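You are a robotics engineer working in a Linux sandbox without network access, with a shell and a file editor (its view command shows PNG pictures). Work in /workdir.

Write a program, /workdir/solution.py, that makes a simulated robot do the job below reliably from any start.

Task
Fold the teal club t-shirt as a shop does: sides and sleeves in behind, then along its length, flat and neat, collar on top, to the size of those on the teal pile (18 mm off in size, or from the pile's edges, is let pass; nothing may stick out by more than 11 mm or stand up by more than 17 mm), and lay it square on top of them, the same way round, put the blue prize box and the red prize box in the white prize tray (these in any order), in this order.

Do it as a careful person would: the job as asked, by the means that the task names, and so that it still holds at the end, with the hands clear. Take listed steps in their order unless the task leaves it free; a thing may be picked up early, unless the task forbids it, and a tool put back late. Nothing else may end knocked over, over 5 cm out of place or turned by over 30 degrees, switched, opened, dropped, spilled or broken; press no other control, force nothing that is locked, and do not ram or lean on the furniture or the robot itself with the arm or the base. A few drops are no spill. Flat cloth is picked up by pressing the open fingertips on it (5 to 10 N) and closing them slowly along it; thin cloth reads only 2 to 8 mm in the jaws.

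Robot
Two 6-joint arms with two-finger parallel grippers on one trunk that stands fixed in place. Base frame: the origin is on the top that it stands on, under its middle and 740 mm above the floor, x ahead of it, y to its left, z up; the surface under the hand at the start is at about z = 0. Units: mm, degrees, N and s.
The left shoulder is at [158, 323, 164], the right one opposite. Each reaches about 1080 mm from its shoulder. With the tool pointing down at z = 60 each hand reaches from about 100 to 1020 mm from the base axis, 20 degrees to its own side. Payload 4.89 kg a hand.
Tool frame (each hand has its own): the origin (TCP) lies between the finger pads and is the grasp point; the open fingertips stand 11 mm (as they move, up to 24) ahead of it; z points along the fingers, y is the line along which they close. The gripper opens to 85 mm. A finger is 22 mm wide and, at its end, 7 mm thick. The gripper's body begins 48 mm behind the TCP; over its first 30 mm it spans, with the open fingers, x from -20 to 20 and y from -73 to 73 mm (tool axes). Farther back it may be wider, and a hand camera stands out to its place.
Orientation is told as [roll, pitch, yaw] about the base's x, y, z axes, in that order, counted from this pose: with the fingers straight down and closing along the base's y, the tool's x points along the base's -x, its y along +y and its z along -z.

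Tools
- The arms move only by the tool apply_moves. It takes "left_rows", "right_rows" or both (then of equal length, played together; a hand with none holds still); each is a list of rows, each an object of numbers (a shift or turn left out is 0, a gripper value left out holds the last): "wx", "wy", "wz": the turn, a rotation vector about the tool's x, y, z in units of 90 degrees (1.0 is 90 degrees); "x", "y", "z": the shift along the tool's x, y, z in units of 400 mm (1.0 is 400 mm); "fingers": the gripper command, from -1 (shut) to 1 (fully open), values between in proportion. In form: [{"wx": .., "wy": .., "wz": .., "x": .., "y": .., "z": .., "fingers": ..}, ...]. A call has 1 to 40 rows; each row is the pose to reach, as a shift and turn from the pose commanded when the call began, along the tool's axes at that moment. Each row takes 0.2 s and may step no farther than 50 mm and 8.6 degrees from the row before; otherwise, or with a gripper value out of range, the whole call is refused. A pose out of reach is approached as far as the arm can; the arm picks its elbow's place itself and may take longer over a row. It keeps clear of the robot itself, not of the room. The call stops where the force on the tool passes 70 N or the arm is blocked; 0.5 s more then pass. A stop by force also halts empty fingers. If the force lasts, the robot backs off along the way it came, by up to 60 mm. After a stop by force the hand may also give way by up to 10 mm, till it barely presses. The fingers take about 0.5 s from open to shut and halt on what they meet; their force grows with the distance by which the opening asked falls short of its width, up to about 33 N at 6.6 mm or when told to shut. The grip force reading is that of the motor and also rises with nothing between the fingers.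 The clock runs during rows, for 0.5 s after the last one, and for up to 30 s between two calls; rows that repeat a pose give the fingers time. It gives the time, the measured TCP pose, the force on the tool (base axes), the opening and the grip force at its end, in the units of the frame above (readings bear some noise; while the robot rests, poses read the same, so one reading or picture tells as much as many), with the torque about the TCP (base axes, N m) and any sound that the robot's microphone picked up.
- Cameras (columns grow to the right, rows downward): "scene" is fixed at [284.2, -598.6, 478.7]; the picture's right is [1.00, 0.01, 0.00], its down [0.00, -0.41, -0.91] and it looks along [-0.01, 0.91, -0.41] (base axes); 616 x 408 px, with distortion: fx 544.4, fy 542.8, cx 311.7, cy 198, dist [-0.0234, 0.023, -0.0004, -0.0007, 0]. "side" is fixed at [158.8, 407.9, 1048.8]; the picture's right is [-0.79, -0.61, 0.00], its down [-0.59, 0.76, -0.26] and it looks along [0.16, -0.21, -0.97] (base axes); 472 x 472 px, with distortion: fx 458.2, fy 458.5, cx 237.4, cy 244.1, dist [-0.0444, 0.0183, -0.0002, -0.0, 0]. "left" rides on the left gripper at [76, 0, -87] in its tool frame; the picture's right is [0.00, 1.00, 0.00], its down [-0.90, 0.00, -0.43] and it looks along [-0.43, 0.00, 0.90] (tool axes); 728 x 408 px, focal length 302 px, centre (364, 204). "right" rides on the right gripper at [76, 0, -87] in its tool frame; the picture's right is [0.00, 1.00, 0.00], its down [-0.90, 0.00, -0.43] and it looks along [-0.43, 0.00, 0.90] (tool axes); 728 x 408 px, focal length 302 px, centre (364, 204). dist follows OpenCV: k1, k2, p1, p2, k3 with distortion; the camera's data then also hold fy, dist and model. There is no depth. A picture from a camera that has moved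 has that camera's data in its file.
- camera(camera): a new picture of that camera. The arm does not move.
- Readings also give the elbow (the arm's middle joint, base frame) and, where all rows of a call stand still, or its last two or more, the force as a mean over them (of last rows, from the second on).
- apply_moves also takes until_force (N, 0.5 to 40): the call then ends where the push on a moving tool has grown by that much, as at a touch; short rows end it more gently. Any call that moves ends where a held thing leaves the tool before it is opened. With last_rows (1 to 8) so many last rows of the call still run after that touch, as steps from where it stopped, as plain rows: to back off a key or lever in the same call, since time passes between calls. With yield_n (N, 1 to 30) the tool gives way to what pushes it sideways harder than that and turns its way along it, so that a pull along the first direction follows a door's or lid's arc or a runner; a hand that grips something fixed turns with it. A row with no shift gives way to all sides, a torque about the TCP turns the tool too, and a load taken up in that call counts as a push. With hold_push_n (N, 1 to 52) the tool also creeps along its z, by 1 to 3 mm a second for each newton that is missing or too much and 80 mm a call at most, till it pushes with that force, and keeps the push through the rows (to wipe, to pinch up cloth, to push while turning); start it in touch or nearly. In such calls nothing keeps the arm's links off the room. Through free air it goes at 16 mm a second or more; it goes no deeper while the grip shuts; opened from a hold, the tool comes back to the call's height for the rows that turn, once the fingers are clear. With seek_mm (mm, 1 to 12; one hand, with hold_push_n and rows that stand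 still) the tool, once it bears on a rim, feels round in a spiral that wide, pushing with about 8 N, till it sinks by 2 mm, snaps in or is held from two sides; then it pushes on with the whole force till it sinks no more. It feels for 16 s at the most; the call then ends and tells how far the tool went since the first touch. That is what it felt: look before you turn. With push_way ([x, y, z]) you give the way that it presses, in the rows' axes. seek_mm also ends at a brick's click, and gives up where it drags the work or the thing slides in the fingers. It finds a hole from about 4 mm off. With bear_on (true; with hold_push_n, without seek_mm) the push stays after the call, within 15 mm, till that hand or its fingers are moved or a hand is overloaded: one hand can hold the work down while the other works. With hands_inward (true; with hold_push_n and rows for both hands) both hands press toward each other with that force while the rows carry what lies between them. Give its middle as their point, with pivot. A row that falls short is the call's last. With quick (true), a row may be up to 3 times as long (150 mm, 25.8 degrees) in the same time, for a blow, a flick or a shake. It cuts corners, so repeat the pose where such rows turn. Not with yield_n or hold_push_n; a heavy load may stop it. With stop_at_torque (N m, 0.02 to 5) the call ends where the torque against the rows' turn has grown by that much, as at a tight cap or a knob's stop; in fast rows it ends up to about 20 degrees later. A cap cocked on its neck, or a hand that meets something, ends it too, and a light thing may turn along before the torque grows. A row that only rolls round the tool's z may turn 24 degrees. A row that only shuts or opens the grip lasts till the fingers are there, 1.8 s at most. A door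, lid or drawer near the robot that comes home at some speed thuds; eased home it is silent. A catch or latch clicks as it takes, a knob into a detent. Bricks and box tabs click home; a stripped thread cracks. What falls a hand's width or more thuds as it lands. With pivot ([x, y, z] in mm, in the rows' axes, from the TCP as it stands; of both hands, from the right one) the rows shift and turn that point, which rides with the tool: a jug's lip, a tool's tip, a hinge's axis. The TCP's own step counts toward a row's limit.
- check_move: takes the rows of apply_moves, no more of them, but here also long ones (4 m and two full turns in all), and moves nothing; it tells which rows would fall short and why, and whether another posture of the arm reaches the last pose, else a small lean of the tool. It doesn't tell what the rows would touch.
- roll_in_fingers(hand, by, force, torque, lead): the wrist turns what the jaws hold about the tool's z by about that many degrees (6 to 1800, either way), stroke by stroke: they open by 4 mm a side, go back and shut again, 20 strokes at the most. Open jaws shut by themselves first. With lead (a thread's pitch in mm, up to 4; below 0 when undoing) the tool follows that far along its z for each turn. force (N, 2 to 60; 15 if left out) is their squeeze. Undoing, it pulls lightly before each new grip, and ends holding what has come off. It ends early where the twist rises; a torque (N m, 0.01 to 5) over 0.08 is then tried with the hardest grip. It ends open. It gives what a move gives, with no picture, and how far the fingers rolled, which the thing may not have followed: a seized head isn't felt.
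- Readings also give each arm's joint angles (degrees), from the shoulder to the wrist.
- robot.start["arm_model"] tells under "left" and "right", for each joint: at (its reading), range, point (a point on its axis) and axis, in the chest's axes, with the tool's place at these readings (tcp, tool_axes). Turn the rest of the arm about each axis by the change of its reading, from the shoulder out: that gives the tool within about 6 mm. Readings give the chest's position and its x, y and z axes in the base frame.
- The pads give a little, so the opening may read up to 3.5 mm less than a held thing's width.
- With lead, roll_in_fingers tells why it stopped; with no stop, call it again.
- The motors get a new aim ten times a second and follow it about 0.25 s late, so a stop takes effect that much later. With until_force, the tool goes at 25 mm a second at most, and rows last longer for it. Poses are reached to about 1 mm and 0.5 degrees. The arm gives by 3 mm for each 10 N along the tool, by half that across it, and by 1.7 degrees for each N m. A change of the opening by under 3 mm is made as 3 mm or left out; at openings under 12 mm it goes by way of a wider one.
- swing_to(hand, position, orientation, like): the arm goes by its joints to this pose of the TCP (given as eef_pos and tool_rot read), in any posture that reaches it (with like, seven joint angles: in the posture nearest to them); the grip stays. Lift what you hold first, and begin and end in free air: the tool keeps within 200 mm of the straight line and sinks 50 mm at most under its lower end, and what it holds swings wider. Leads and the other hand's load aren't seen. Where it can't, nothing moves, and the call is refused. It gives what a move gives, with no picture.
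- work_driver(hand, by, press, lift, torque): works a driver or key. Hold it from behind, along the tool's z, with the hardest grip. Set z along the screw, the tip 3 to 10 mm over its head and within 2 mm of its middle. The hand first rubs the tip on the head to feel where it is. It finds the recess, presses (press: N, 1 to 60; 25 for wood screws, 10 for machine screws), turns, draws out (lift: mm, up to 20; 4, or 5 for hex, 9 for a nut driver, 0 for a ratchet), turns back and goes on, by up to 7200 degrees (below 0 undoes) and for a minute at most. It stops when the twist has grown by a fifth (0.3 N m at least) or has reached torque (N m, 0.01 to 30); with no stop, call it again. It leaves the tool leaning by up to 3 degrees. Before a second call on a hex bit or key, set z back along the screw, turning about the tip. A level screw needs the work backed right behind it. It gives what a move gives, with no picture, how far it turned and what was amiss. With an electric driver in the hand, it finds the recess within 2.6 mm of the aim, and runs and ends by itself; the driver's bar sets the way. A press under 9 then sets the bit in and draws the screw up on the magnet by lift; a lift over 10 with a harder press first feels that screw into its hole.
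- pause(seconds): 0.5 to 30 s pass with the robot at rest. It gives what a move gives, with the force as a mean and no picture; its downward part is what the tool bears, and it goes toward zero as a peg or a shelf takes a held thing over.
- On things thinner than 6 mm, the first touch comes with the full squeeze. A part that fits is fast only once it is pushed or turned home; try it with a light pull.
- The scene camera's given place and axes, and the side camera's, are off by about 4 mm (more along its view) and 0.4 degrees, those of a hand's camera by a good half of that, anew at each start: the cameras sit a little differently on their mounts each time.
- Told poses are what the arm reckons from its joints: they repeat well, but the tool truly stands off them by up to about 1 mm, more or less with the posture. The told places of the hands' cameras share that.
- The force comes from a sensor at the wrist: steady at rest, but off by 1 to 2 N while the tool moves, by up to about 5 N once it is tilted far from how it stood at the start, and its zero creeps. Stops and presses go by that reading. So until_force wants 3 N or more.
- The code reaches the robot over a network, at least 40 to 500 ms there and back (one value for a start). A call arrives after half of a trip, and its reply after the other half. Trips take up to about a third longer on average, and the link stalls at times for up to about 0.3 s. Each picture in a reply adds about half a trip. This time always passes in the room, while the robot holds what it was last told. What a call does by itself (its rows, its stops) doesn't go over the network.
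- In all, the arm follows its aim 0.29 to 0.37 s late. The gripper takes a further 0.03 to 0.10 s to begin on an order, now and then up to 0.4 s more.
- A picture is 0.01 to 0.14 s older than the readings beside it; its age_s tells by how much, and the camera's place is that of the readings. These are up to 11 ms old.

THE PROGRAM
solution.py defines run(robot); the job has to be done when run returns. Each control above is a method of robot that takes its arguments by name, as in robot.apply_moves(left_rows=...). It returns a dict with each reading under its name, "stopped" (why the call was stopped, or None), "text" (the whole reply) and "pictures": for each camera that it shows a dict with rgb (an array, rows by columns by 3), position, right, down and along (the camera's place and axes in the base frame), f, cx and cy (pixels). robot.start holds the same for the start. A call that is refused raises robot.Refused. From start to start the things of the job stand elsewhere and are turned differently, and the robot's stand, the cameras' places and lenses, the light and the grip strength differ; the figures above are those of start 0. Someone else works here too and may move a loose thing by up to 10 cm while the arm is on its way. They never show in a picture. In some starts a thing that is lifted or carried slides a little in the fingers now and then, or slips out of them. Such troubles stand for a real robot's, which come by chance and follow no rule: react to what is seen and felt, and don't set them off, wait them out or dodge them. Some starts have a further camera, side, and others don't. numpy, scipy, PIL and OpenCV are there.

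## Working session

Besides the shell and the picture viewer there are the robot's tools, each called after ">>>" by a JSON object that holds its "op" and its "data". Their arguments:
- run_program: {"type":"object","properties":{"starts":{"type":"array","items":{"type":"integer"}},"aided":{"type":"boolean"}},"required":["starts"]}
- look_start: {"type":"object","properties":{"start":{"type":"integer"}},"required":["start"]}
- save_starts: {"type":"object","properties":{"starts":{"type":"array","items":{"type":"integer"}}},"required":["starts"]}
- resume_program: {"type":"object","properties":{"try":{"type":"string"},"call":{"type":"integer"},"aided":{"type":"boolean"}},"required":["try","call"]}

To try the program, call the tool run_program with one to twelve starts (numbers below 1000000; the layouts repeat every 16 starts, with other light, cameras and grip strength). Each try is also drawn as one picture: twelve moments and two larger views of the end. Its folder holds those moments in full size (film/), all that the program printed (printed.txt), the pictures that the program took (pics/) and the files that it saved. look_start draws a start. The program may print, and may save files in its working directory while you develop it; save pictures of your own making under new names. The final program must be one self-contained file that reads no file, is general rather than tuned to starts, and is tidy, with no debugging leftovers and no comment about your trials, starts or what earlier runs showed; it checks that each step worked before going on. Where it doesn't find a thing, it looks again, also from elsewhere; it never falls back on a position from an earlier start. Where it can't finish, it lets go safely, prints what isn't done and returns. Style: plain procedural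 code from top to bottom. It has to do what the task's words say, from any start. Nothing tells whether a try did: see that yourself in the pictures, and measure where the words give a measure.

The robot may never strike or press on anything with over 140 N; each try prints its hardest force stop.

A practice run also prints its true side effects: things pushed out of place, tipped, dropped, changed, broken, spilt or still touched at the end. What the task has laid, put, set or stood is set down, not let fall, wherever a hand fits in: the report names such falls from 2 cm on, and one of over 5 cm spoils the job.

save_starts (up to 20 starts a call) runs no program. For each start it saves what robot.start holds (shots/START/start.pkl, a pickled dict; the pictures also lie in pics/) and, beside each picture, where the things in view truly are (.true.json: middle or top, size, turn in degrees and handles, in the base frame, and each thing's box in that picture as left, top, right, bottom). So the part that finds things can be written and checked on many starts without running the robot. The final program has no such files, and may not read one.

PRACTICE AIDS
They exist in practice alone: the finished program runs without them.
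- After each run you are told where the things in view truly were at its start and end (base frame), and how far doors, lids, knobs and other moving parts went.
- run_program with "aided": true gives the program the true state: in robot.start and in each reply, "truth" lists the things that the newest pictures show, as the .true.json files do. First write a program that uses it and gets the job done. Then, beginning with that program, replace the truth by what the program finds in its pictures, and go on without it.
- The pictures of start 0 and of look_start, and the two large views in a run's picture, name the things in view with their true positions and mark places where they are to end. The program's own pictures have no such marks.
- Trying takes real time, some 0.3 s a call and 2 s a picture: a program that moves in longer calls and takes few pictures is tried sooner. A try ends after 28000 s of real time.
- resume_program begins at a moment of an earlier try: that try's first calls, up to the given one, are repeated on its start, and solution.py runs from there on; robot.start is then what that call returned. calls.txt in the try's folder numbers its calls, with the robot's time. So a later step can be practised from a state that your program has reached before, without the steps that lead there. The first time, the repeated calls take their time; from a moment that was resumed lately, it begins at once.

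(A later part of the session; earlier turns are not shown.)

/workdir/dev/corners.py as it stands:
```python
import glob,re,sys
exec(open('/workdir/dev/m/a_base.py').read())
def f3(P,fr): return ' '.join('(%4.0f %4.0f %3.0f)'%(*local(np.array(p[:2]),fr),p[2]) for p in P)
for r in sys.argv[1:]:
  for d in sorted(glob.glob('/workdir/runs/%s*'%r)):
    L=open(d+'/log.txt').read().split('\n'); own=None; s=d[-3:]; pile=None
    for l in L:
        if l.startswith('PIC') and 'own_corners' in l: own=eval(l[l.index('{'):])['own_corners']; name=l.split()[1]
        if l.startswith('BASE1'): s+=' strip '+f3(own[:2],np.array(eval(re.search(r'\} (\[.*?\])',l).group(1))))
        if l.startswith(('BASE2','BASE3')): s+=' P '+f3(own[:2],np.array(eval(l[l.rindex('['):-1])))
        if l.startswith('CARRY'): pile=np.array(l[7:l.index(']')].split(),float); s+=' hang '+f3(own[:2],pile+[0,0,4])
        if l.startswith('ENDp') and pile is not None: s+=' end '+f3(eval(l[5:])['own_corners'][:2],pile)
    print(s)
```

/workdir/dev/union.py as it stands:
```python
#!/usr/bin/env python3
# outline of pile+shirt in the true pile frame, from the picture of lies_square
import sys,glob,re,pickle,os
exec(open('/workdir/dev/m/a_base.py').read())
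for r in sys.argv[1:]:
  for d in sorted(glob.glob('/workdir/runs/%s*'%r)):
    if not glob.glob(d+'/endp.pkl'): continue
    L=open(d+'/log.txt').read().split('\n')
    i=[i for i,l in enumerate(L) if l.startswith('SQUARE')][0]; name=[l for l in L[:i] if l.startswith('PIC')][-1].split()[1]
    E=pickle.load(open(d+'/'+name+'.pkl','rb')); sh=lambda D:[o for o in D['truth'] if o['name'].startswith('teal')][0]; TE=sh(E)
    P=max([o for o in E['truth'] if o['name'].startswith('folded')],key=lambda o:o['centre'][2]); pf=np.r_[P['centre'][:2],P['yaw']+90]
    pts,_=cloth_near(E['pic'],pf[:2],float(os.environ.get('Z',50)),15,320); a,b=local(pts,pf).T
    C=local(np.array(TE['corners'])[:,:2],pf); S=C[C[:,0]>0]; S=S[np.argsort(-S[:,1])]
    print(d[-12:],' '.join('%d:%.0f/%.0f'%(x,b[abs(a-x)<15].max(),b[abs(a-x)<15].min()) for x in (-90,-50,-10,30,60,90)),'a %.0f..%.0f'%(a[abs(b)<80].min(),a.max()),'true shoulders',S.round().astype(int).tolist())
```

>>> {"op": "run_program", "data": {"starts": [223,224,226,227,228,229,230,231,232,234,235,236], "aided": true}}

```text
start 223: the program ran to its end; ended at 361 s after 183 calls; force stops 0; side effects: none; picture: runs/038_start223/film.png
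truly, at the start (base frame, mm): teal club t-shirt middle [449.0, 625.0, 2.0], its own corners (two of the hem, then the upper outer ends) [[189.0, 443.0, 2.0], [189.0, 807.0, 3.0], [576.0, 900.0, 3.0], [576.0, 350.0, 3.0]], the middle of its top edge [673.0, 625.0, 2.0], 100% lying open; blue prize box middle [401.0, -3.0, 20.0], turned -132.0 degrees; prize tray top [315.0, 226.0, 4.0], turned -87.0 degrees; red prize box middle [338.0, 53.0, 20.0], turned -132.0 degrees; prize board middle [369.0, 25.0, 4.0], turned -132.0 degrees; white prize tray middle [315.0, 226.0, 18.0], turned -87.0 degrees
truly, at the end (base frame, mm): teal club t-shirt middle [81.0, 200.0, 53.0], its own corners (two of the hem, then the upper outer ends) [[188.0, 280.0, 43.0], [173.0, 126.0, 45.0], [126.0, 245.0, 51.0], [138.0, 159.0, 62.0]], the middle of its top edge [206.0, 185.0, 31.0], 29% lying open; blue prize box middle [315.0, 269.0, 16.0], turned 4.0 degrees; prize tray top [315.0, 226.0, 4.0], turned -87.0 degrees; red prize box middle [320.0, 185.0, 16.0], turned 5.0 degrees; prize board middle [369.0, 25.0, 4.0], turned -132.0 degrees; white prize tray middle [315.0, 226.0, 18.0], turned -87.0 degrees; folded club t-shirt middle [79.0, 199.0, 31.0], turned -91.0 degrees; folded club t-shirt middle [88.0, 202.0, 10.0], turned -93.0 degrees
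Done.

start 224: the program ran to its end; ended at 343 s after 175 calls; force stops 0; side effects: none; picture: runs/038_start224/film.png
truly, at the start (base frame, mm): teal club t-shirt middle [449.0, 625.0, 2.0], its own corners (two of the hem, then the upper outer ends) [[189.0, 443.0, 2.0], [189.0, 807.0, 3.0], [576.0, 900.0, 3.0], [576.0, 350.0, 3.0]], the middle of its top edge [673.0, 625.0, 2.0], 100% lying open; blue prize box middle [432.0, 4.0, 20.0], turned -105.0 degrees; prize tray top [310.0, 220.0, 4.0], turned -90.0 degrees; red prize box middle [351.0, 26.0, 20.0], turned -105.0 degrees; prize board middle [391.0, 15.0, 4.0], turned -105.0 degrees; white prize tray middle [310.0, 220.0, 18.0], turned -90.0 degrees
truly, at the end (base frame, mm): teal club t-shirt middle [79.0, 201.0, 52.0], its own corners (two of the hem, then the upper outer ends) [[213.0, 267.0, 49.0], [193.0, 138.0, 50.0], [100.0, 255.0, 51.0], [122.0, 156.0, 59.0]], the middle of its top edge [198.0, 180.0, 51.0], 28% lying open; blue prize box middle [309.0, 262.0, 16.0], turned 0.0 degrees; prize tray top [310.0, 220.0, 4.0], turned -90.0 degrees; red prize box middle [310.0, 184.0, 16.0], turned -89.0 degrees; white prize tray middle [310.0, 220.0, 18.0], turned -90.0 degrees; folded club t-shirt middle [84.0, 201.0, 31.0], turned -93.0 degrees; prize board middle [391.0, 15.0, 4.0], turned -105.0 degrees; folded club t-shirt middle [93.0, 201.0, 10.0], turned -96.0 degrees
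Done.

start 226: the program ran to its end; ended at 380 s after 184 calls; force stops 0; side effects: none; picture: runs/038_start226/film.png
truly, at the start (base frame, mm): teal club t-shirt middle [473.0, 638.0, 2.0], its own corners (two of the hem, then the upper outer ends) [[214.0, 454.0, 2.0], [212.0, 819.0, 3.0], [598.0, 913.0, 3.0], [601.0, 364.0, 3.0]], the middle of its top edge [697.0, 639.0, 2.0], 100% lying open; blue prize box middle [357.0, 60.0, 20.0], turned -90.0 degrees; prize tray top [315.0, 233.0, 4.0], turned -92.0 degrees; red prize box middle [273.0, 60.0, 20.0], turned -90.0 degrees; prize board middle [315.0, 60.0, 4.0], turned -90.0 degrees; white prize tray middle [315.0, 233.0, 18.0], turned -92.0 degrees
truly, at the end (base frame, mm): teal club t-shirt middle [69.0, 194.0, 54.0], its own corners (two of the hem, then the upper outer ends) [[175.0, 243.0, 46.0], [160.0, 139.0, 47.0], [106.0, 239.0, 53.0], [123.0, 149.0, 64.0]], the middle of its top edge [201.0, 176.0, 42.0], 28% lying open; blue prize box middle [315.0, 275.0, 16.0], turned 0.0 degrees; prize tray top [315.0, 233.0, 4.0], turned -92.0 degrees; red prize box middle [313.0, 193.0, 16.0], turned -92.0 degrees; prize board middle [315.0, 60.0, 4.0], turned -90.0 degrees; white prize tray middle [315.0, 233.0, 18.0], turned -92.0 degrees; folded club t-shirt middle [79.0, 193.0, 31.0], turned -92.0 degrees; folded club t-shirt middle [89.0, 195.0, 10.0], turned -94.0 degrees
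Done.

start 227: the program ran to its end; ended at 340 s after 179 calls; force stops 0; side effects: none; picture: runs/038_start227/film.png
truly, at the start (base frame, mm): teal club t-shirt middle [478.0, 647.0, 2.0], its own corners (two of the hem, then the upper outer ends) [[216.0, 467.0, 2.0], [220.0, 832.0, 3.0], [608.0, 920.0, 3.0], [602.0, 371.0, 3.0]], the middle of its top edge [702.0, 645.0, 2.0], 100% lying open; blue prize box middle [381.0, -31.0, 20.0], turned 168.0 degrees; prize tray top [310.0, 220.0, 4.0], turned -90.0 degrees; red prize box middle [398.0, 52.0, 20.0], turned 168.0 degrees; prize board middle [390.0, 11.0, 4.0], turned 168.0 degrees; white prize tray middle [310.0, 220.0, 18.0], turned -90.0 degrees
truly, at the end (base frame, mm): teal club t-shirt middle [83.0, 216.0, 52.0], its own corners (two of the hem, then the upper outer ends) [[201.0, 271.0, 47.0], [203.0, 164.0, 54.0], [111.0, 270.0, 51.0], [121.0, 169.0, 59.0]], the middle of its top edge [207.0, 211.0, 44.0], 28% lying open; blue prize box middle [311.0, 265.0, 16.0], turned -179.0 degrees; prize tray top [310.0, 220.0, 4.0], turned -90.0 degrees; red prize box middle [313.0, 185.0, 16.0], turned -179.0 degrees; white prize tray middle [310.0, 220.0, 18.0], turned -90.0 degrees; folded club t-shirt middle [88.0, 215.0, 31.0], turned -90.0 degrees; prize board middle [390.0, 11.0, 4.0], turned 168.0 degrees; folded club t-shirt middle [97.0, 219.0, 10.0], turned -92.0 degrees
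Done.

start 228: the program ran to its end; ended at 378 s after 172 calls; force stops 0; side effects: none; picture: runs/038_start228/film.png
truly, at the start (base frame, mm): teal club t-shirt middle [451.0, 640.0, 2.0], its own corners (two of the hem, then the upper outer ends) [[192.0, 456.0, 2.0], [190.0, 821.0, 2.0], [576.0, 915.0, 3.0], [579.0, 366.0, 3.0]], the middle of its top edge [675.0, 641.0, 2.0], 100% lying open; blue prize box middle [348.0, 14.0, 20.0], turned 117.0 degrees; prize tray top [314.0, 237.0, 4.0], turned -90.0 degrees; red prize box middle [423.0, 51.0, 20.0], turned 117.0 degrees; prize board middle [385.0, 32.0, 4.0], turned 117.0 degrees; white prize tray middle [314.0, 237.0, 18.0], turned -90.0 degrees
truly, at the end (base frame, mm): teal club t-shirt middle [76.0, 211.0, 53.0], its own corners (two of the hem, then the upper outer ends) [[203.0, 245.0, 49.0], [196.0, 171.0, 53.0], [94.0, 270.0, 51.0], [107.0, 169.0, 59.0]], the middle of its top edge [199.0, 209.0, 56.0], 27% lying open; blue prize box middle [310.0, 279.0, 16.0], turned -179.0 degrees; prize tray top [314.0, 237.0, 4.0], turned -90.0 degrees; red prize box middle [312.0, 197.0, 16.0], turned 91.0 degrees; prize board middle [385.0, 32.0, 4.0], turned 117.0 degrees; white prize tray middle [314.0, 237.0, 18.0], turned -90.0 degrees; folded club t-shirt middle [89.0, 214.0, 31.0], turned -89.0 degrees; folded club t-shirt middle [98.0, 218.0, 10.0], turned -91.0 degrees
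Done.

start 229: the program ran to its end; ended at 390 s after 198 calls; force stops 0; side effects: none; picture: runs/038_start229/film.png
truly, at the start (base frame, mm): teal club t-shirt middle [412.0, 650.0, 2.0], its own corners (two of the hem, then the upper outer ends) [[144.0, 479.0, 2.0], [161.0, 843.0, 3.0], [551.0, 918.0, 3.0], [526.0, 370.0, 3.0]], the middle of its top edge [636.0, 639.0, 2.0], 100% lying open; blue prize box middle [369.0, 58.0, 20.0], turned 28.0 degrees; prize tray top [309.0, 217.0, 4.0], turned -89.0 degrees; red prize box middle [409.0, -16.0, 20.0], turned 28.0 degrees; prize board middle [389.0, 21.0, 4.0], turned 28.0 degrees; white prize tray middle [309.0, 217.0, 18.0], turned -89.0 degrees; folded club t-shirt middle [86.0, 196.0, 31.0], turned -90.0 degrees; folded club t-shirt middle [95.0, 200.0, 10.0], turned -92.0 degrees
truly, at the end (base frame, mm): teal club t-shirt middle [79.0, 198.0, 54.0], its own corners (two of the hem, then the upper outer ends) [[202.0, 256.0, 45.0], [185.0, 138.0, 50.0], [116.0, 250.0, 57.0], [123.0, 146.0, 69.0]], the middle of its top edge [204.0, 184.0, 42.0], 27% lying open; blue prize box middle [309.0, 258.0, 16.0], turned 2.0 degrees; prize tray top [309.0, 217.0, 4.0], turned -89.0 degrees; red prize box middle [310.0, 179.0, 16.0], turned 3.0 degrees; white prize tray middle [309.0, 217.0, 18.0], turned -89.0 degrees; folded club t-shirt middle [86.0, 196.0, 31.0], turned -90.0 degrees; prize board middle [389.0, 21.0, 4.0], turned 28.0 degrees; folded club t-shirt middle [95.0, 200.0, 10.0], turned -92.0 degrees
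Done.

start 230: the program ran to its end; ended at 345 s after 183 calls; force stops 0; side effects: none; picture: runs/038_start230/film.png
truly, at the start (base frame, mm): teal club t-shirt middle [460.0, 657.0, 2.0], its own corners (two of the hem, then the upper outer ends) [[204.0, 470.0, 2.0], [197.0, 834.0, 3.0], [582.0, 934.0, 3.0], [592.0, 385.0, 3.0]], the middle of its top edge [684.0, 661.0, 2.0], 100% lying open; blue prize box middle [418.0, 44.0, 20.0], turned -91.0 degrees; prize tray top [310.0, 220.0, 4.0], turned -90.0 degrees; red prize box middle [334.0, 45.0, 20.0], turned -91.0 degrees; prize board middle [376.0, 44.0, 4.0], turned -91.0 degrees; white prize tray middle [310.0, 220.0, 18.0], turned -90.0 degrees
truly, at the end (base frame, mm): teal club t-shirt middle [86.0, 204.0, 53.0], its own corners (two of the hem, then the upper outer ends) [[198.0, 264.0, 45.0], [180.0, 148.0, 47.0], [133.0, 249.0, 53.0], [129.0, 161.0, 69.0]], the middle of its top edge [212.0, 202.0, 31.0], 28% lying open; blue prize box middle [310.0, 262.0, 16.0], turned 2.0 degrees; prize tray top [310.0, 220.0, 4.0], turned -90.0 degrees; red prize box middle [311.0, 184.0, 16.0], turned -89.0 degrees; white prize tray middle [310.0, 220.0, 18.0], turned -90.0 degrees; prize board middle [376.0, 44.0, 4.0], turned -91.0 degrees; folded club t-shirt middle [85.0, 201.0, 31.0], turned -90.0 degrees; folded club t-shirt middle [94.0, 205.0, 10.0], turned -93.0 degrees
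Done.

start 231: the program ran to its end; ended at 321 s after 175 calls; force stops 0; side effects: none; picture: runs/038_start231/film.png
truly, at the start (base frame, mm): teal club t-shirt middle [403.0, 659.0, 2.0], its own corners (two of the hem, then the upper outer ends) [[139.0, 483.0, 2.0], [148.0, 847.0, 3.0], [537.0, 930.0, 3.0], [523.0, 381.0, 3.0]], the middle of its top edge [627.0, 653.0, 2.0], 100% lying open; blue prize box middle [344.0, 56.0, 20.0], turned -62.0 degrees; prize tray top [260.0, 220.0, 4.0], turned -90.0 degrees; red prize box middle [270.0, 16.0, 20.0], turned -62.0 degrees; prize board middle [307.0, 36.0, 4.0], turned -62.0 degrees; white prize tray middle [260.0, 220.0, 18.0], turned -90.0 degrees
truly, at the end (base frame, mm): teal club t-shirt middle [32.0, 175.0, 52.0], its own corners (two of the hem, then the upper outer ends) [[158.0, 239.0, 50.0], [147.0, 125.0, 56.0], [57.0, 227.0, 51.0], [93.0, 146.0, 56.0]], the middle of its top edge [152.0, 162.0, 51.0], 28% lying open; blue prize box middle [264.0, 263.0, 16.0], turned -1.0 degrees; prize tray top [260.0, 220.0, 4.0], turned -90.0 degrees; red prize box middle [262.0, 183.0, 16.0], turned -92.0 degrees; prize board middle [307.0, 36.0, 4.0], turned -62.0 degrees; white prize tray middle [260.0, 220.0, 18.0], turned -90.0 degrees; folded club t-shirt middle [32.0, 177.0, 31.0], turned -87.0 degrees; folded club t-shirt middle [42.0, 183.0, 10.0], turned -90.0 degrees
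Done.

start 232: the program ran to its end; ended at 428 s after 188 calls; force stops 0; side effects: none; picture: runs/038_start232/film.png
truly, at the start (base frame, mm): teal club t-shirt middle [439.0, 643.0, 2.0], its own corners (two of the hem, then the upper outer ends) [[175.0, 466.0, 2.0], [184.0, 831.0, 3.0], [572.0, 914.0, 3.0], [560.0, 366.0, 3.0]], the middle of its top edge [663.0, 638.0, 2.0], 100% lying open; blue prize box middle [357.0, 60.0, 20.0], turned -90.0 degrees; prize tray top [310.0, 220.0, 4.0], turned -90.0 degrees; red prize box middle [273.0, 60.0, 20.0], turned -90.0 degrees; prize board middle [315.0, 60.0, 4.0], turned -90.0 degrees; white prize tray middle [310.0, 220.0, 18.0], turned -90.0 degrees
truly, at the end (base frame, mm): teal club t-shirt middle [79.0, 213.0, 53.0], its own corners (two of the hem, then the upper outer ends) [[201.0, 275.0, 43.0], [188.0, 154.0, 58.0], [112.0, 269.0, 52.0], [118.0, 169.0, 62.0]], the middle of its top edge [203.0, 207.0, 41.0], 27% lying open; blue prize box middle [310.0, 259.0, 16.0], turned 1.0 degrees; prize tray top [310.0, 220.0, 4.0], turned -90.0 degrees; red prize box middle [312.0, 182.0, 16.0], turned -90.0 degrees; prize board middle [315.0, 60.0, 4.0], turned -90.0 degrees; white prize tray middle [310.0, 220.0, 18.0], turned -90.0 degrees; folded club t-shirt middle [82.0, 216.0, 31.0], turned -89.0 degrees; folded club t-shirt middle [91.0, 220.0, 10.0], turned -92.0 degrees
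Done.

start 234: the program ran to its end; ended at 350 s after 169 calls; force stops 0; side effects: none; picture: runs/038_start234/film.png
truly, at the start (base frame, mm): teal club t-shirt middle [459.0, 654.0, 2.0], its own corners (two of the hem, then the upper outer ends) [[196.0, 476.0, 2.0], [203.0, 841.0, 3.0], [591.0, 926.0, 3.0], [581.0, 377.0, 3.0]], the middle of its top edge [683.0, 650.0, 2.0], 100% lying open; blue prize box middle [354.0, 38.0, 20.0], turned 52.0 degrees; prize tray top [305.0, 227.0, 4.0], turned -90.0 degrees; red prize box middle [420.0, -14.0, 20.0], turned 52.0 degrees
truly, at the end (base frame, mm): teal club t-shirt middle [77.0, 212.0, 54.0], its own corners (two of the hem, then the upper outer ends) [[191.0, 292.0, 52.0], [184.0, 168.0, 49.0], [96.0, 277.0, 56.0], [139.0, 177.0, 63.0]], the middle of its top edge [205.0, 212.0, 42.0], 28% lying open; blue prize box middle [304.0, 265.0, 16.0], turned -179.0 degrees; prize tray top [305.0, 227.0, 4.0], turned -90.0 degrees; red prize box middle [306.0, 186.0, 16.0], turned -178.0 degrees; white prize tray middle [305.0, 227.0, 18.0], turned -90.0 degrees; prize board middle [387.0, 12.0, 4.0], turned 52.0 degrees; folded club t-shirt middle [82.0, 217.0, 31.0], turned -85.0 degrees; folded club t-shirt middle [94.0, 226.0, 10.0], turned -87.0 degrees
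Done.

start 235: the program ran to its end; ended at 373 s after 190 calls; force stops 0; side effects: none; picture: runs/038_start235/film.png
truly, at the start (base frame, mm): teal club t-shirt middle [447.0, 657.0, 2.0], its own corners (two of the hem, then the upper outer ends) [[180.0, 485.0, 2.0], [195.0, 850.0, 3.0], [585.0, 926.0, 3.0], [562.0, 377.0, 3.0]], the middle of its top edge [671.0, 647.0, 2.0], 100% lying open; blue prize box middle [371.0, -27.0, 20.0], turned 170.0 degrees; prize tray top [310.0, 220.0, 4.0], turned -90.0 degrees; red prize box middle [386.0, 56.0, 20.0], turned 170.0 degrees; prize board middle [378.0, 15.0, 4.0], turned 170.0 degrees; white prize tray middle [310.0, 220.0, 18.0], turned -90.0 degrees; folded club t-shirt middle [85.0, 198.0, 31.0], turned -86.0 degrees
truly, at the end (base frame, mm): teal club t-shirt middle [78.0, 198.0, 53.0], its own corners (two of the hem, then the upper outer ends) [[196.0, 262.0, 45.0], [203.0, 135.0, 49.0], [115.0, 250.0, 51.0], [118.0, 152.0, 57.0]], the middle of its top edge [199.0, 207.0, 44.0], 27% lying open; blue prize box middle [308.0, 260.0, 16.0], turned -179.0 degrees; prize tray top [310.0, 220.0, 4.0], turned -90.0 degrees; red prize box middle [308.0, 181.0, 16.0], turned -179.0 degrees; white prize tray middle [310.0, 220.0, 18.0], turned -90.0 degrees; folded club t-shirt middle [85.0, 198.0, 31.0], turned -86.0 degrees; prize board middle [378.0, 15.0, 4.0], turned 170.0 degrees; folded club t-shirt middle [96.0, 206.0, 10.0], turned -88.0 degrees
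Done.

start 236: the program ran to its end; ended at 371 s after 184 calls; force stops 0; side effects: none; picture: runs/038_start236/film.png
truly, at the start (base frame, mm): teal club t-shirt middle [430.0, 664.0, 2.0], its own corners (two of the hem, then the upper outer ends) [[169.0, 483.0, 2.0], [172.0, 848.0, 3.0], [559.0, 937.0, 3.0], [555.0, 389.0, 3.0]], the middle of its top edge [654.0, 662.0, 2.0], 100% lying open; blue prize box middle [348.0, 63.0, 20.0], turned -17.0 degrees; prize tray top [310.0, 224.0, 4.0], turned -87.0 degrees; red prize box middle [323.0, -17.0, 20.0], turned -17.0 degrees; prize board middle [336.0, 23.0, 4.0], turned -17.0 degrees; white prize tray middle [310.0, 224.0, 18.0], turned -87.0 degrees
truly, at the end (base frame, mm): teal club t-shirt middle [84.0, 213.0, 52.0], its own corners (two of the hem, then the upper outer ends) [[178.0, 289.0, 47.0], [173.0, 157.0, 47.0], [146.0, 266.0, 55.0], [143.0, 178.0, 62.0]], the middle of its top edge [213.0, 217.0, 23.0], 28% lying open; blue prize box middle [307.0, 265.0, 16.0], turned 3.0 degrees; prize tray top [310.0, 224.0, 4.0], turned -87.0 degrees; red prize box middle [312.0, 185.0, 16.0], turned 4.0 degrees; prize board middle [336.0, 23.0, 4.0], turned -17.0 degrees; white prize tray middle [310.0, 224.0, 18.0], turned -87.0 degrees; folded club t-shirt middle [82.0, 218.0, 31.0], turned -88.0 degrees; folded club t-shirt middle [91.0, 224.0, 10.0], turned -90.0 degrees
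Done.
```

```bash
cd /workdir; python3 dev/union.py 038; python3 dev/corners.py 038; for d in runs/038*; do echo $d; grep -E "^(OUTLINE|SCOOP|PACKET|SQUARE|FAIL)" $d/log.txt | cut -c1-260; done; END=endp N="e1p" C=3 python3 dev/endv.py 038 > /dev/null
```

```text
038_start223 -90:105/-105 -50:105/-106 -10:108/-110 30:112/-111 60:112/-111 90:113/-107 a -122..136 true shoulders [[117, 108], [113, -104]]
038_start224 -90:99/-106 -50:105/-106 -10:106/-108 30:109/-111 60:110/-111 90:109/-109 a -121..130 true shoulders [[117, 113], [98, -107]]
038_start226 -90:99/-105 -50:99/-105 -10:101/-107 30:105/-108 60:107/-108 90:106/-106 a -130..130 true shoulders [[107, 105], [113, -106]]
038_start227 -90:101/-107 -50:102/-106 -10:104/-107 30:109/-107 60:109/-106 90:110/-102 a -122..133 true shoulders [[102, 106], [110, -94]]
038_start228 -90:97/-103 -50:99/-101 -10:100/-105 30:102/-105 60:102/-106 90:101/-105 a -124..121 true shoulders [[91, 104], [106, -89]]
038_start229 -90:102/-100 -50:98/-99 -10:101/-99 30:102/-99 60:103/-100 90:103/-99 a -127..127 true shoulders [[111, 101], [105, -91]]
038_start230 -90:106/-101 -50:106/-102 -10:108/-103 30:111/-104 60:111/-103 90:110/-101 a -118..130 true shoulders [[122, 104], [111, -98]]
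038_start231 -90:105/-104 -50:103/-109 -10:105/-114 30:108/-114 60:109/-114 90:109/-112 a -122..138 true shoulders [[112, 102], [103, -110]]
038_start232 -90:102/-108 -50:102/-107 -10:101/-110 30:103/-110 60:103/-110 90:102/-108 a -121..131 true shoulders [[109, 101], [103, -99]]
038_start234 -90:95/-110 -50:95/-110 -10:99/-113 30:103/-112 60:103/-111 90:104/-109 a -126..135 true shoulders [[111, 103], [115, -100]]
038_start235 -90:99/-104 -50:100/-105 -10:104/-105 30:107/-108 60:111/-108 90:112/-102 a -120..123 true shoulders [[101, 105], [97, -101]]
038_start236 -90:94/-104 -50:95/-105 -10:98/-106 30:102/-108 60:102/-110 90:101/-109 a -120..135 true shoulders [[123, 98], [121, -109]]
223 strip (   9  -17  14) (   6   23  10) P ( 166   -4  55) ( 155   19  56) P ( 172   -5  59) ( 158   14  59) hang ( 329   57  93) ( 327  -64  95) end ( 221   83  43) ( 208  -71  45)
224 strip (  11  -15  14) (   8   27  16) P ( 150  -10  59) ( 148   27  58) P ( 159  -24  53) ( 156   16  59) hang ( 331   60  89) ( 336  -67  92) end ( 236   77  49) ( 225  -54  50)
226 strip (  12  -11  16) (  11   25  15) P ( 156  -13  66) ( 151   13  57) P ( 164  -28  63) ( 144   -9  60) hang ( 338   29 101) ( 336  -61 109) end ( 205   56  46) ( 194  -49  47)
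227 strip (  13   -5  14) (  10   30  15) P ( 164   -2  61) ( 158   26  57) P ( 173   -4  62) ( 166   32  51) hang ( 329   41  90) ( 326  -67  87) end ( 228   56  47) ( 230  -51  54)
228 strip (  17   -1  11) (  12   34  15) P ( 165    3  60) ( 155   32  50) P ( 177    2  59) ( 160   36  43) hang ( 349   23  89) ( 339  -57 101) end ( 226   31  49) ( 218  -43  53)
229 strip (  13    1  14) (   6   42  15) P ( 189   -3  52) ( 168   30  53) P ( 211  -34  31) ( 150   22  45) hang ( 331   48  89) ( 321  -62 104) end ( 228   60  45) ( 211  -58  50)
230 strip (   8   -6  18) (   3   35  17) P ( 170   -7  63) ( 154   28  54) P ( 184    3  61) ( 147   34  48) hang ( 328   54  88) ( 331  -59 107) end ( 225   63  45) ( 207  -53  47)
231 strip (   7  -25  18) (   6   24  16) P ( 149   -9  53) ( 156   24  55) P ( 160   -9  54) ( 171   32  50) hang ( 324   44  86) ( 333  -65  93) end ( 242   58  50) ( 226  -55  56)
232 strip (   9  -11  16) (   9   23  10) P ( 151   -5  64) ( 144   23  55) P ( 155  -13  65) ( 144   21  52) hang ( 349   52  86) ( 336  -76 104) end ( 232   59  43) ( 218  -62  58)
234 strip (   9  -10  16) (  10   16  20) P ( 177   -9  59) ( 166   21  60) P ( 186  -16  52) ( 170   10  59) hang ( 327   54  87) ( 330  -70 102) end ( 227   67  52) ( 209  -56  49)
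235 strip (  11   -2  17) (  13   24  18) P ( 161   -2  65) ( 164   18  59) P ( 193  -28  48) ( 179    4  56) hang ( 331   43  93) ( 330  -68  91) end ( 227   56  45) ( 225  -71  49)
236 strip (  11  -24  13) (   5    8  19) P ( 167   -4  50) ( 173   25  57) P ( 160  -12  60) ( 156   19  59) hang ( 327   53  99) ( 326  -57 101) end ( 208   68  47) ( 198  -64  47)
runs/038_start223
PACKET [446.80636795 630.00519322  -3.60896068] 237.22842508221393 200.50684040628033
PACKET [579.73062696 309.86176858 128.16515568] 248.18781738260924 201.90871776701587
SCOOP [6.8 7.6]
OUTLINE 25:107/-102 65:109/-102 105:111/-104 145:114/-105 175:116/-105 205:116/-102 (77.0, [[-3, -91, 51], [219, -104, 41], [235, 107, 47], [1, 92, 54]], [[218, 83, 43], [208, -67, 51], [239, -7, 33]], ([79.0, 199.0, 31.0], -91.0))
OUTLINE 25:106/-104 65:107/-105 105:109/-110 145:112/-111 175:113/-111 205:113/-107 (77.0, [[-3, -92, 50], [226, -104, 42], [236, 101, 49], [2, 91, 58]], [[219, 82, 43], [208, -72, 47], [239, -12, 33]], ([79.0, 199.0, 31.0], -91.0))
OUTLINE 25:107/-104 65:107/-105 105:109/-109 145:112/-111 175:113/-111 205:113/-107 (74.0, [[-3, -92, 49], [225, -104, 40], [231, 108, 42], [4, 93, 58]], [[221, 83, 43], [208, -71, 45], [240, -12, 31]], ([79.0, 199.0, 31.0], -91.0))
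SQUARE True
runs/038_start224
PACKET [462.68543658 623.9222599   -2.18698794] 207.98205751037284 205.66792494457744
PACKET [570.24722047 296.61237828 123.58394434] 219.6583326266811 203.31658843193998
SCOOP [6.8 7.6]
OUTLINE 25:100/-104 65:106/-103 105:110/-103 145:113/-107 175:113/-108 205:112/-105 (79.0, [[0, -97, 57], [213, -102, 48], [229, 116, 41], [5, 96, 50]], [[235, 76, 49], [226, -55, 51], [227, -11, 51]], ([84.0, 201.0, 31.0], -93.0))
OUTLINE 25:101/-105 65:107/-104 105:109/-106 145:112/-108 175:113/-109 205:112/-106 (75.0, [[0, -98, 57], [212, -104, 47], [228, 117, 41], [5, 96, 49]], [[236, 77, 49], [225, -54, 50], [227, -11, 51]], ([84.0, 201.0, 31.0], -93.0))
SQUARE True
runs/038_start226
PACKET [481.49301055 639.12049696  -3.41647945] 231.77772813216848 203.15121741553088
PACKET [522.6019577  296.56677587 110.65641688] 244.11544479411023 205.0061557907408
SCOOP [7.2 7.6]
OUTLINE 25:102/-100 65:105/-98 105:109/-97 145:114/-97 175:115/-97 205:113/-96 (76.0, [[-11, -91, 59], [226, -95, 44], [217, 103, 44], [-5, 102, 53]], [[204, 57, 48], [193, -47, 49], [232, -1, 41]], ([80.0, 193.0, 31.0], -92.0))
OUTLINE 25:99/-101 65:101/-101 105:104/-100 145:108/-103 175:109/-103 205:109/-102 (75.0, [[-10, -92, 59], [225, -102, 42], [216, 106, 48], [-3, 101, 59]], [[204, 56, 46], [194, -48, 47], [233, -9, 42]], ([80.0, 193.0, 31.0], -92.0))
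OUTLINE 25:100/-103 65:102/-103 105:104/-105 145:108/-106 175:109/-105 205:109/-104 (72.0, [[-11, -93, 58], [224, -104, 43], [218, 107, 48], [-3, 102, 58]], [[205, 56, 46], [194, -49, 47], [234, -10, 42]], ([79.0, 193.0, 31.0], -92.0))
SQUARE True
runs/038_start227
PACKET [481.34166313 645.47540763  -2.80692877] 219.4809186766415 203.19981627143454
PACKET [591.9564829  312.97089211 131.18402597] 232.06288452874958 204.16313869565204
SCOOP [7.6 6.8]
OUTLINE 25:100/-106 65:103/-106 105:104/-105 145:109/-105 175:109/-103 205:110/-100 (74.0, [[2, 91, 50], [3, -97, 56], [232, -87, 56], [217, 108, 59]], [[228, 55, 48], [231, -51, 56], [236, -3, 47]], ([88.0, 215.0, 31.0], -90.0))
OUTLINE 25:101/-107 65:102/-107 105:104/-107 145:108/-107 175:108/-106 205:109/-102 (74.0, [[2, 93, 51], [3, -99, 55], [225, -94, 49], [217, 106, 62]], [[228, 56, 47], [230, -51, 54], [234, -4, 44]], ([88.0, 215.0, 31.0], -90.0))
SQUARE True
runs/038_start228
PACKET [453.42894993 638.73523105  -3.87760919] 214.48295780726934 202.12052885305147
PACKET [586.70085464 311.91376711 129.4229226 ] 223.3691502904387 199.76063277159776
SCOOP [8.  7.6]
OUTLINE 25:97/-101 65:100/-99 105:102/-102 145:104/-104 175:103/-104 205:102/-100 (78.0, [[1, 94, 45], [-8, -98, 57], [218, -86, 49], [209, 99, 54]], [[226, 31, 50], [217, -43, 58], [224, -4, 56]], ([89.0, 214.0, 31.0], -89.0))
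OUTLINE 25:98/-101 65:101/-100 105:102/-103 145:104/-104 175:104/-104 205:103/-103 (72.0, [[1, 94, 44], [-9, -98, 56], [218, -87, 48], [203, 106, 49]], [[226, 31, 49], [218, -43, 53], [222, -5, 56]], ([89.0, 214.0, 31.0], -89.0))
SQUARE True
runs/038_start229
PACKET [399.68013445 648.81806182  -6.60055551] 230.74536156933345 200.38593574569322
PACKET [525.25342084 285.82417745 110.20796763] 235.23298699988473 196.34567669116726
SCOOP [7.7 7.7]
OUTLINE 25:103/-97 65:102/-96 105:105/-98 145:108/-98 175:108/-97 205:109/-95 (80.0, [[0, 97, 56], [-5, -88, 46], [221, -89, 42], [220, 105, 54]], [[227, 62, 45], [213, -51, 51], [228, -7, 43]], ([86.0, 196.0, 31.0], -90.0))
OUTLINE 25:101/-98 65:100/-97 105:102/-98 145:104/-98 175:105/-98 205:105/-98 (77.0, [[2, 96, 60], [-6, -88, 45], [216, -94, 59], [223, 100, 42]], [[228, 62, 46], [211, -58, 48], [229, -11, 42]], ([86.0, 196.0, 31.0], -90.0))
OUTLINE 25:103/-99 65:99/-98 105:101/-98 145:103/-99 175:104/-99 205:104/-99 (76.0, [[3, 97, 61], [-6, -89, 45], [217, -91, 42], [223, 101, 40]], [[228, 60, 45], [211, -58, 50], [230, -12, 42]], ([86.0, 196.0, 31.0], -90.0))
SQUARE True
runs/038_start230
PACKET [4.56351163e+02 6.58596452e+02 2.66633392e-01] 228.31173312424667 202.24073468905746
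PACKET [551.47065809 301.85216244 117.02936115] 238.7455232579741 202.28980079082234
SCOOP [6.8 7.5]
OUTLINE 25:106/-100 65:108/-100 105:110/-100 145:112/-101 175:112/-100 205:112/-97 (77.0, [[3, 98, 55], [-2, -92, 52], [226, -92, 57], [233, 108, 47]], [[224, 64, 47], [208, -47, 52], [238, 5, 33]], ([85.0, 202.0, 31.0], -90.0))
OUTLINE 25:105/-101 65:106/-102 105:108/-104 145:110/-106 175:110/-104 205:110/-102 (74.0, [[4, 98, 58], [-2, -92, 51], [224, -98, 55], [234, 103, 50]], [[224, 62, 46], [207, -52, 48], [238, 1, 32]], ([85.0, 201.0, 31.0], -90.0))
OUTLINE 25:105/-102 65:106/-102 105:108/-104 145:110/-104 175:110/-103 205:110/-101 (73.0, [[5, 100, 57], [-1, -93, 51], [223, -98, 56], [234, 104, 47]], [[225, 63, 45], [207, -53, 47], [239, 1, 31]], ([85.0, 201.0, 31.0], -90.0))
SQUARE True
runs/038_start231
PACKET [412.74241866 655.52292268  -2.87180389] 211.4146703481373 199.9003635125338
PACKET [587.32548312 302.8241655  128.0842435 ] 226.86446784203133 200.25988501779747
SCOOP [6.2 7. ]
OUTLINE 25:104/-104 65:105/-109 105:107/-111 145:108/-112 175:110/-111 205:108/-109 (78.0, [[14, 89, 51], [-4, -91, 60], [219, -105, 46], [224, 106, 56]], [[242, 58, 49], [227, -55, 59], [235, -18, 52]], ([32.0, 177.0, 31.0], -87.0))
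OUTLINE 25:105/-104 65:104/-109 105:106/-113 145:109/-112 175:112/-112 205:111/-110 (74.0, [[20, 97, 50], [-5, -92, 59], [218, -107, 45], [224, 105, 54]], [[242, 58, 50], [226, -55, 56], [233, -18, 51]], ([32.0, 177.0, 31.0], -87.0))
SQUARE True
runs/038_start232
PACKET [447.63932455 640.50725891  -3.80161013] 219.2168280611811 200.23280994612904
PACKET [549.19867493 294.94055064 118.40621   ] 228.13905943700507 198.3570874103539
SCOOP [6.6 8.4]
OUTLINE 25:102/-106 65:101/-107 105:101/-109 145:103/-109 175:103/-108 205:101/-104 (77.0, [[5, 95, 50], [-6, -100, 56], [215, -99, 68], [222, 100, 53]], [[234, 58, 52], [218, -65, 63], [235, -11, 48]], ([82.0, 216.0, 31.0], -89.0))
OUTLINE 25:103/-106 65:102/-107 105:102/-108 145:105/-109 175:105/-107 205:103/-104 (77.0, [[6, 95, 50], [-6, -100, 56], [215, -98, 68], [221, 104, 52]], [[233, 61, 44], [218, -64, 63], [234, -10, 47]], ([82.0, 216.0, 31.0], -89.0))
OUTLINE 25:103/-107 65:102/-107 105:102/-109 145:105/-108 175:105/-108 205:103/-107 (71.0, [[6, 97, 52], [-6, -100, 55], [216, -97, 69], [220, 103, 53]], [[232, 59, 43], [218, -62, 58], [233, -9, 41]], ([82.0, 216.0, 31.0], -89.0))
SQUARE True
runs/038_start234
PACKET [457.34514315 653.41519378  -5.05736503] 228.08296667942804 197.2956239291186
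PACKET [560.53821376 299.77053916 121.91678134] 237.0003325426495 198.0022101035566
SCOOP [6.  7.6]
OUTLINE 25:98/-107 65:99/-107 105:102/-109 145:105/-109 175:105/-107 205:106/-105 (75.0, [[8, 92, 56], [-7, -101, 64], [225, -100, 55], [225, 105, 51]], [[227, 67, 52], [211, -54, 53], [233, -17, 42]], ([82.0, 217.0, 31.0], -85.0))
OUTLINE 25:97/-108 65:98/-108 105:101/-111 145:105/-110 175:105/-109 205:105/-107 (73.0, [[9, 94, 58], [-7, -102, 63], [227, -99, 43], [224, 104, 54]], [[227, 67, 52], [209, -56, 49], [234, -14, 42]], ([82.0, 217.0, 31.0], -85.0))
SQUARE True
runs/038_start235
PACKET [450.81359017 655.23804051  -2.90808868] 216.24797759189082 201.83128536261006
PACKET [581.89442232 303.61579328 128.77995514] 228.6450256096352 200.89546920326984
SCOOP [8.  7.7]
OUTLINE 25:100/-100 65:105/-100 105:111/-100 145:115/-100 175:115/-98 205:115/-94 (74.0, [[-4, 98, 57], [-1, -95, 48], [212, -93, 69], [210, 114, 55]], [[226, 57, 46], [227, -57, 54], [227, 10, 49]], ([85.0, 198.0, 31.0], -86.0))
OUTLINE 25:99/-102 65:102/-103 105:107/-105 145:110/-106 175:112/-105 205:113/-101 (72.0, [[-1, 95, 63], [-1, -97, 58], [211, -100, 64], [211, 108, 58]], [[226, 57, 45], [225, -66, 48], [226, 3, 44]], ([85.0, 198.0, 31.0], -86.0))
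OUTLINE 25:100/-103 65:101/-104 105:105/-105 145:108/-107 175:112/-107 205:112/-101 (72.0, [[0, 97, 63], [-1, -98, 58], [209, -101, 64], [213, 105, 44]], [[227, 56, 45], [225, -71, 49], [226, 1, 44]], ([85.0, 198.0, 31.0], -86.0))
SQUARE True
runs/038_start236
PACKET [ 4.10809248e+02  6.56701066e+02 -5.39216917e-01] 242.26810019231235 198.59054214928742
PACKET [551.06004984 301.79781025 120.31657287] 254.21908435811469 200.70326647186883
SCOOP [6.1 8.1]
OUTLINE 25:95/-102 65:97/-104 105:99/-105 145:102/-106 175:103/-108 205:102/-107 (76.0, [[-1, 85, 60], [-3, -96, 62], [231, -108, 26], [234, 99, 45]], [[207, 68, 48], [198, -64, 48], [241, -4, 23]], ([82.0, 218.0, 31.0], -88.0))
OUTLINE 25:95/-103 65:97/-104 105:100/-105 145:102/-108 175:103/-109 205:102/-108 (73.0, [[0, 87, 61], [-3, -97, 63], [230, -109, 25], [234, 98, 47]], [[208, 68, 47], [198, -64, 47], [240, -5, 23]], ([82.0, 218.0, 31.0], -88.0))
SQUARE True
```

View /workdir/v/t.png

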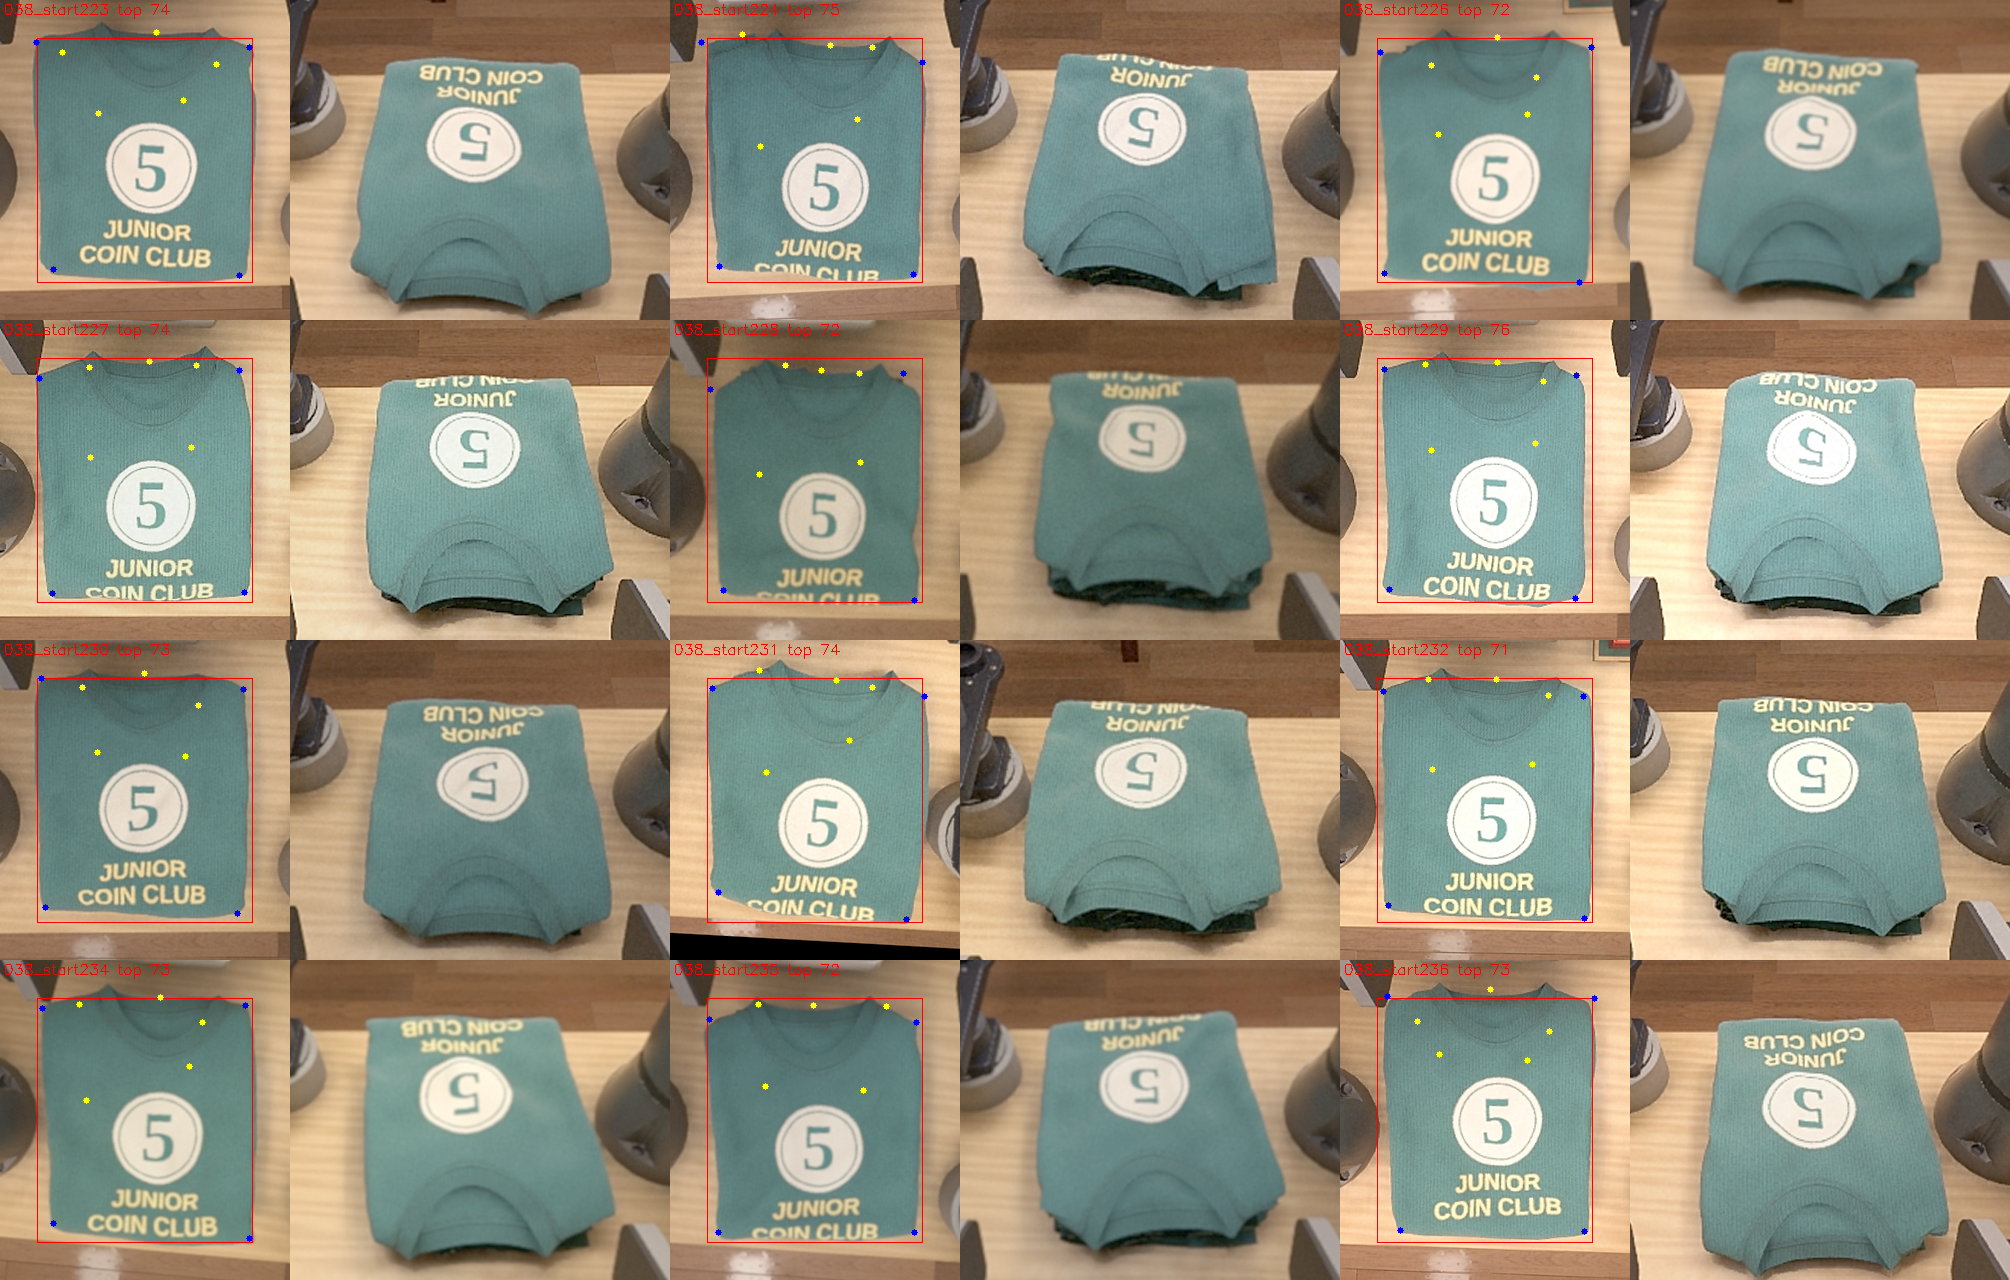

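```bash
cd /workdir; cp dev/m/b_steps.py dev/m/b_steps_038.txt; ls runs/038_start236 | grep -v "^p[0-9]"; ls runs/038_start236/pics | tail -12; ls runs/038_start236/film; cat runs/038_start236/printed.txt; tail -5 runs/038_start236/calls.txt; cat runs/038_start236/pics/$(ls runs/038_start236/pics | grep json | tail -1); ls runs/008*; ls runs/008*/pics | head
```

```text
HANG0.pkl
HANG0.png
calls.txt
e1.pkl
e1.png
e1p.pkl
e1p.png
end.pkl
end.png
endp.pkl
endp.png
film
film.png
hangleft.pkl
hangleft.png
log.txt
pat.pkl
pat.png
pics
printed.txt
solution.py
190_right.json
190_right.png
192_right.json
192_right.png
194_right.json
194_right.png
205_right.json
205_right.png
208_right.json
208_right.png
219_right.json
219_right.png
00_0s.png
01_18s.png
02_42s.png
03_68s.png
04_94s.png
05_114s.png
06_151s.png
07_185s.png
08_221s.png
09_264s.png
10_328s.png
11_371s.png
Done.
180 363.1 s apply_moves
181 364.6 s apply_moves
182 367.0 s apply_moves
183 370.6 s apply_moves
184 370.7 s camera
{"position": [191.7, 90.5, 420.5], "right": [-0.0034, 1.0, -0.0041], "down": [0.9647, 0.0044, 0.2634], "along": [0.2634, -0.003, -0.9647], "f": 301.5, "cx": 364.0, "cy": 204.0, "age_s": 0.12}calls.txt
film
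film.png
log.txt
pics
printed.txt
solution.py
000_left.json
000_left.png
000_right.json
000_right.png
000_scene.json
000_scene.png
000_side.json
000_side.png
```

```bash
cd /workdir; python3 dev/strips.py 038; for d in runs/038*; do echo $d $(grep -E "^PINCH" $d/log.txt | awk '{print $2,$3,$4}' | tr '\n' ';'); done
```

```text
runs/038_start223 24 True [2.9];24 True [4.];24 True [2.5];24 True [4.4];
runs/038_start224 24 True [2.4];24 True [3.6];24 True [2.9];24 True [3.6];
runs/038_start226 24 True [4.3];24 True [4.3];24 True [3.2];24 True [4.];
runs/038_start227 24 True [3.6];24 True [4.];24 True [2.8];24 True [4.];
runs/038_start228 24 True [3.6];24 True [4.4];24 True [3.6];24 True [3.2];
runs/038_start229 24 False [24.];22 True [1.9];24 True [3.8];24 True [3.2];24 True [3.8];
runs/038_start230 24 True [3.6];24 True [3.1];24 True [4.4];24 True [4.4];
runs/038_start231 24 True [2.];24 True [3.9];24 True [3.5];24 True [3.9];
runs/038_start232 24 True [3.8];24 True [3.5];24 True [2.8];24 False [24.1];22 True [3.1];
runs/038_start234 24 True [4.];24 True [4.4];24 True [3.2];24 True [3.6];
runs/038_start235 24 True [3.6];24 True [3.2];24 True [4.8];24 False [23.6];22 True [3.6];
runs/038_start236 24 False [24.1];22 True [1.7];24 True [3.5];24 True [4.1];24 True [4.9];
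```

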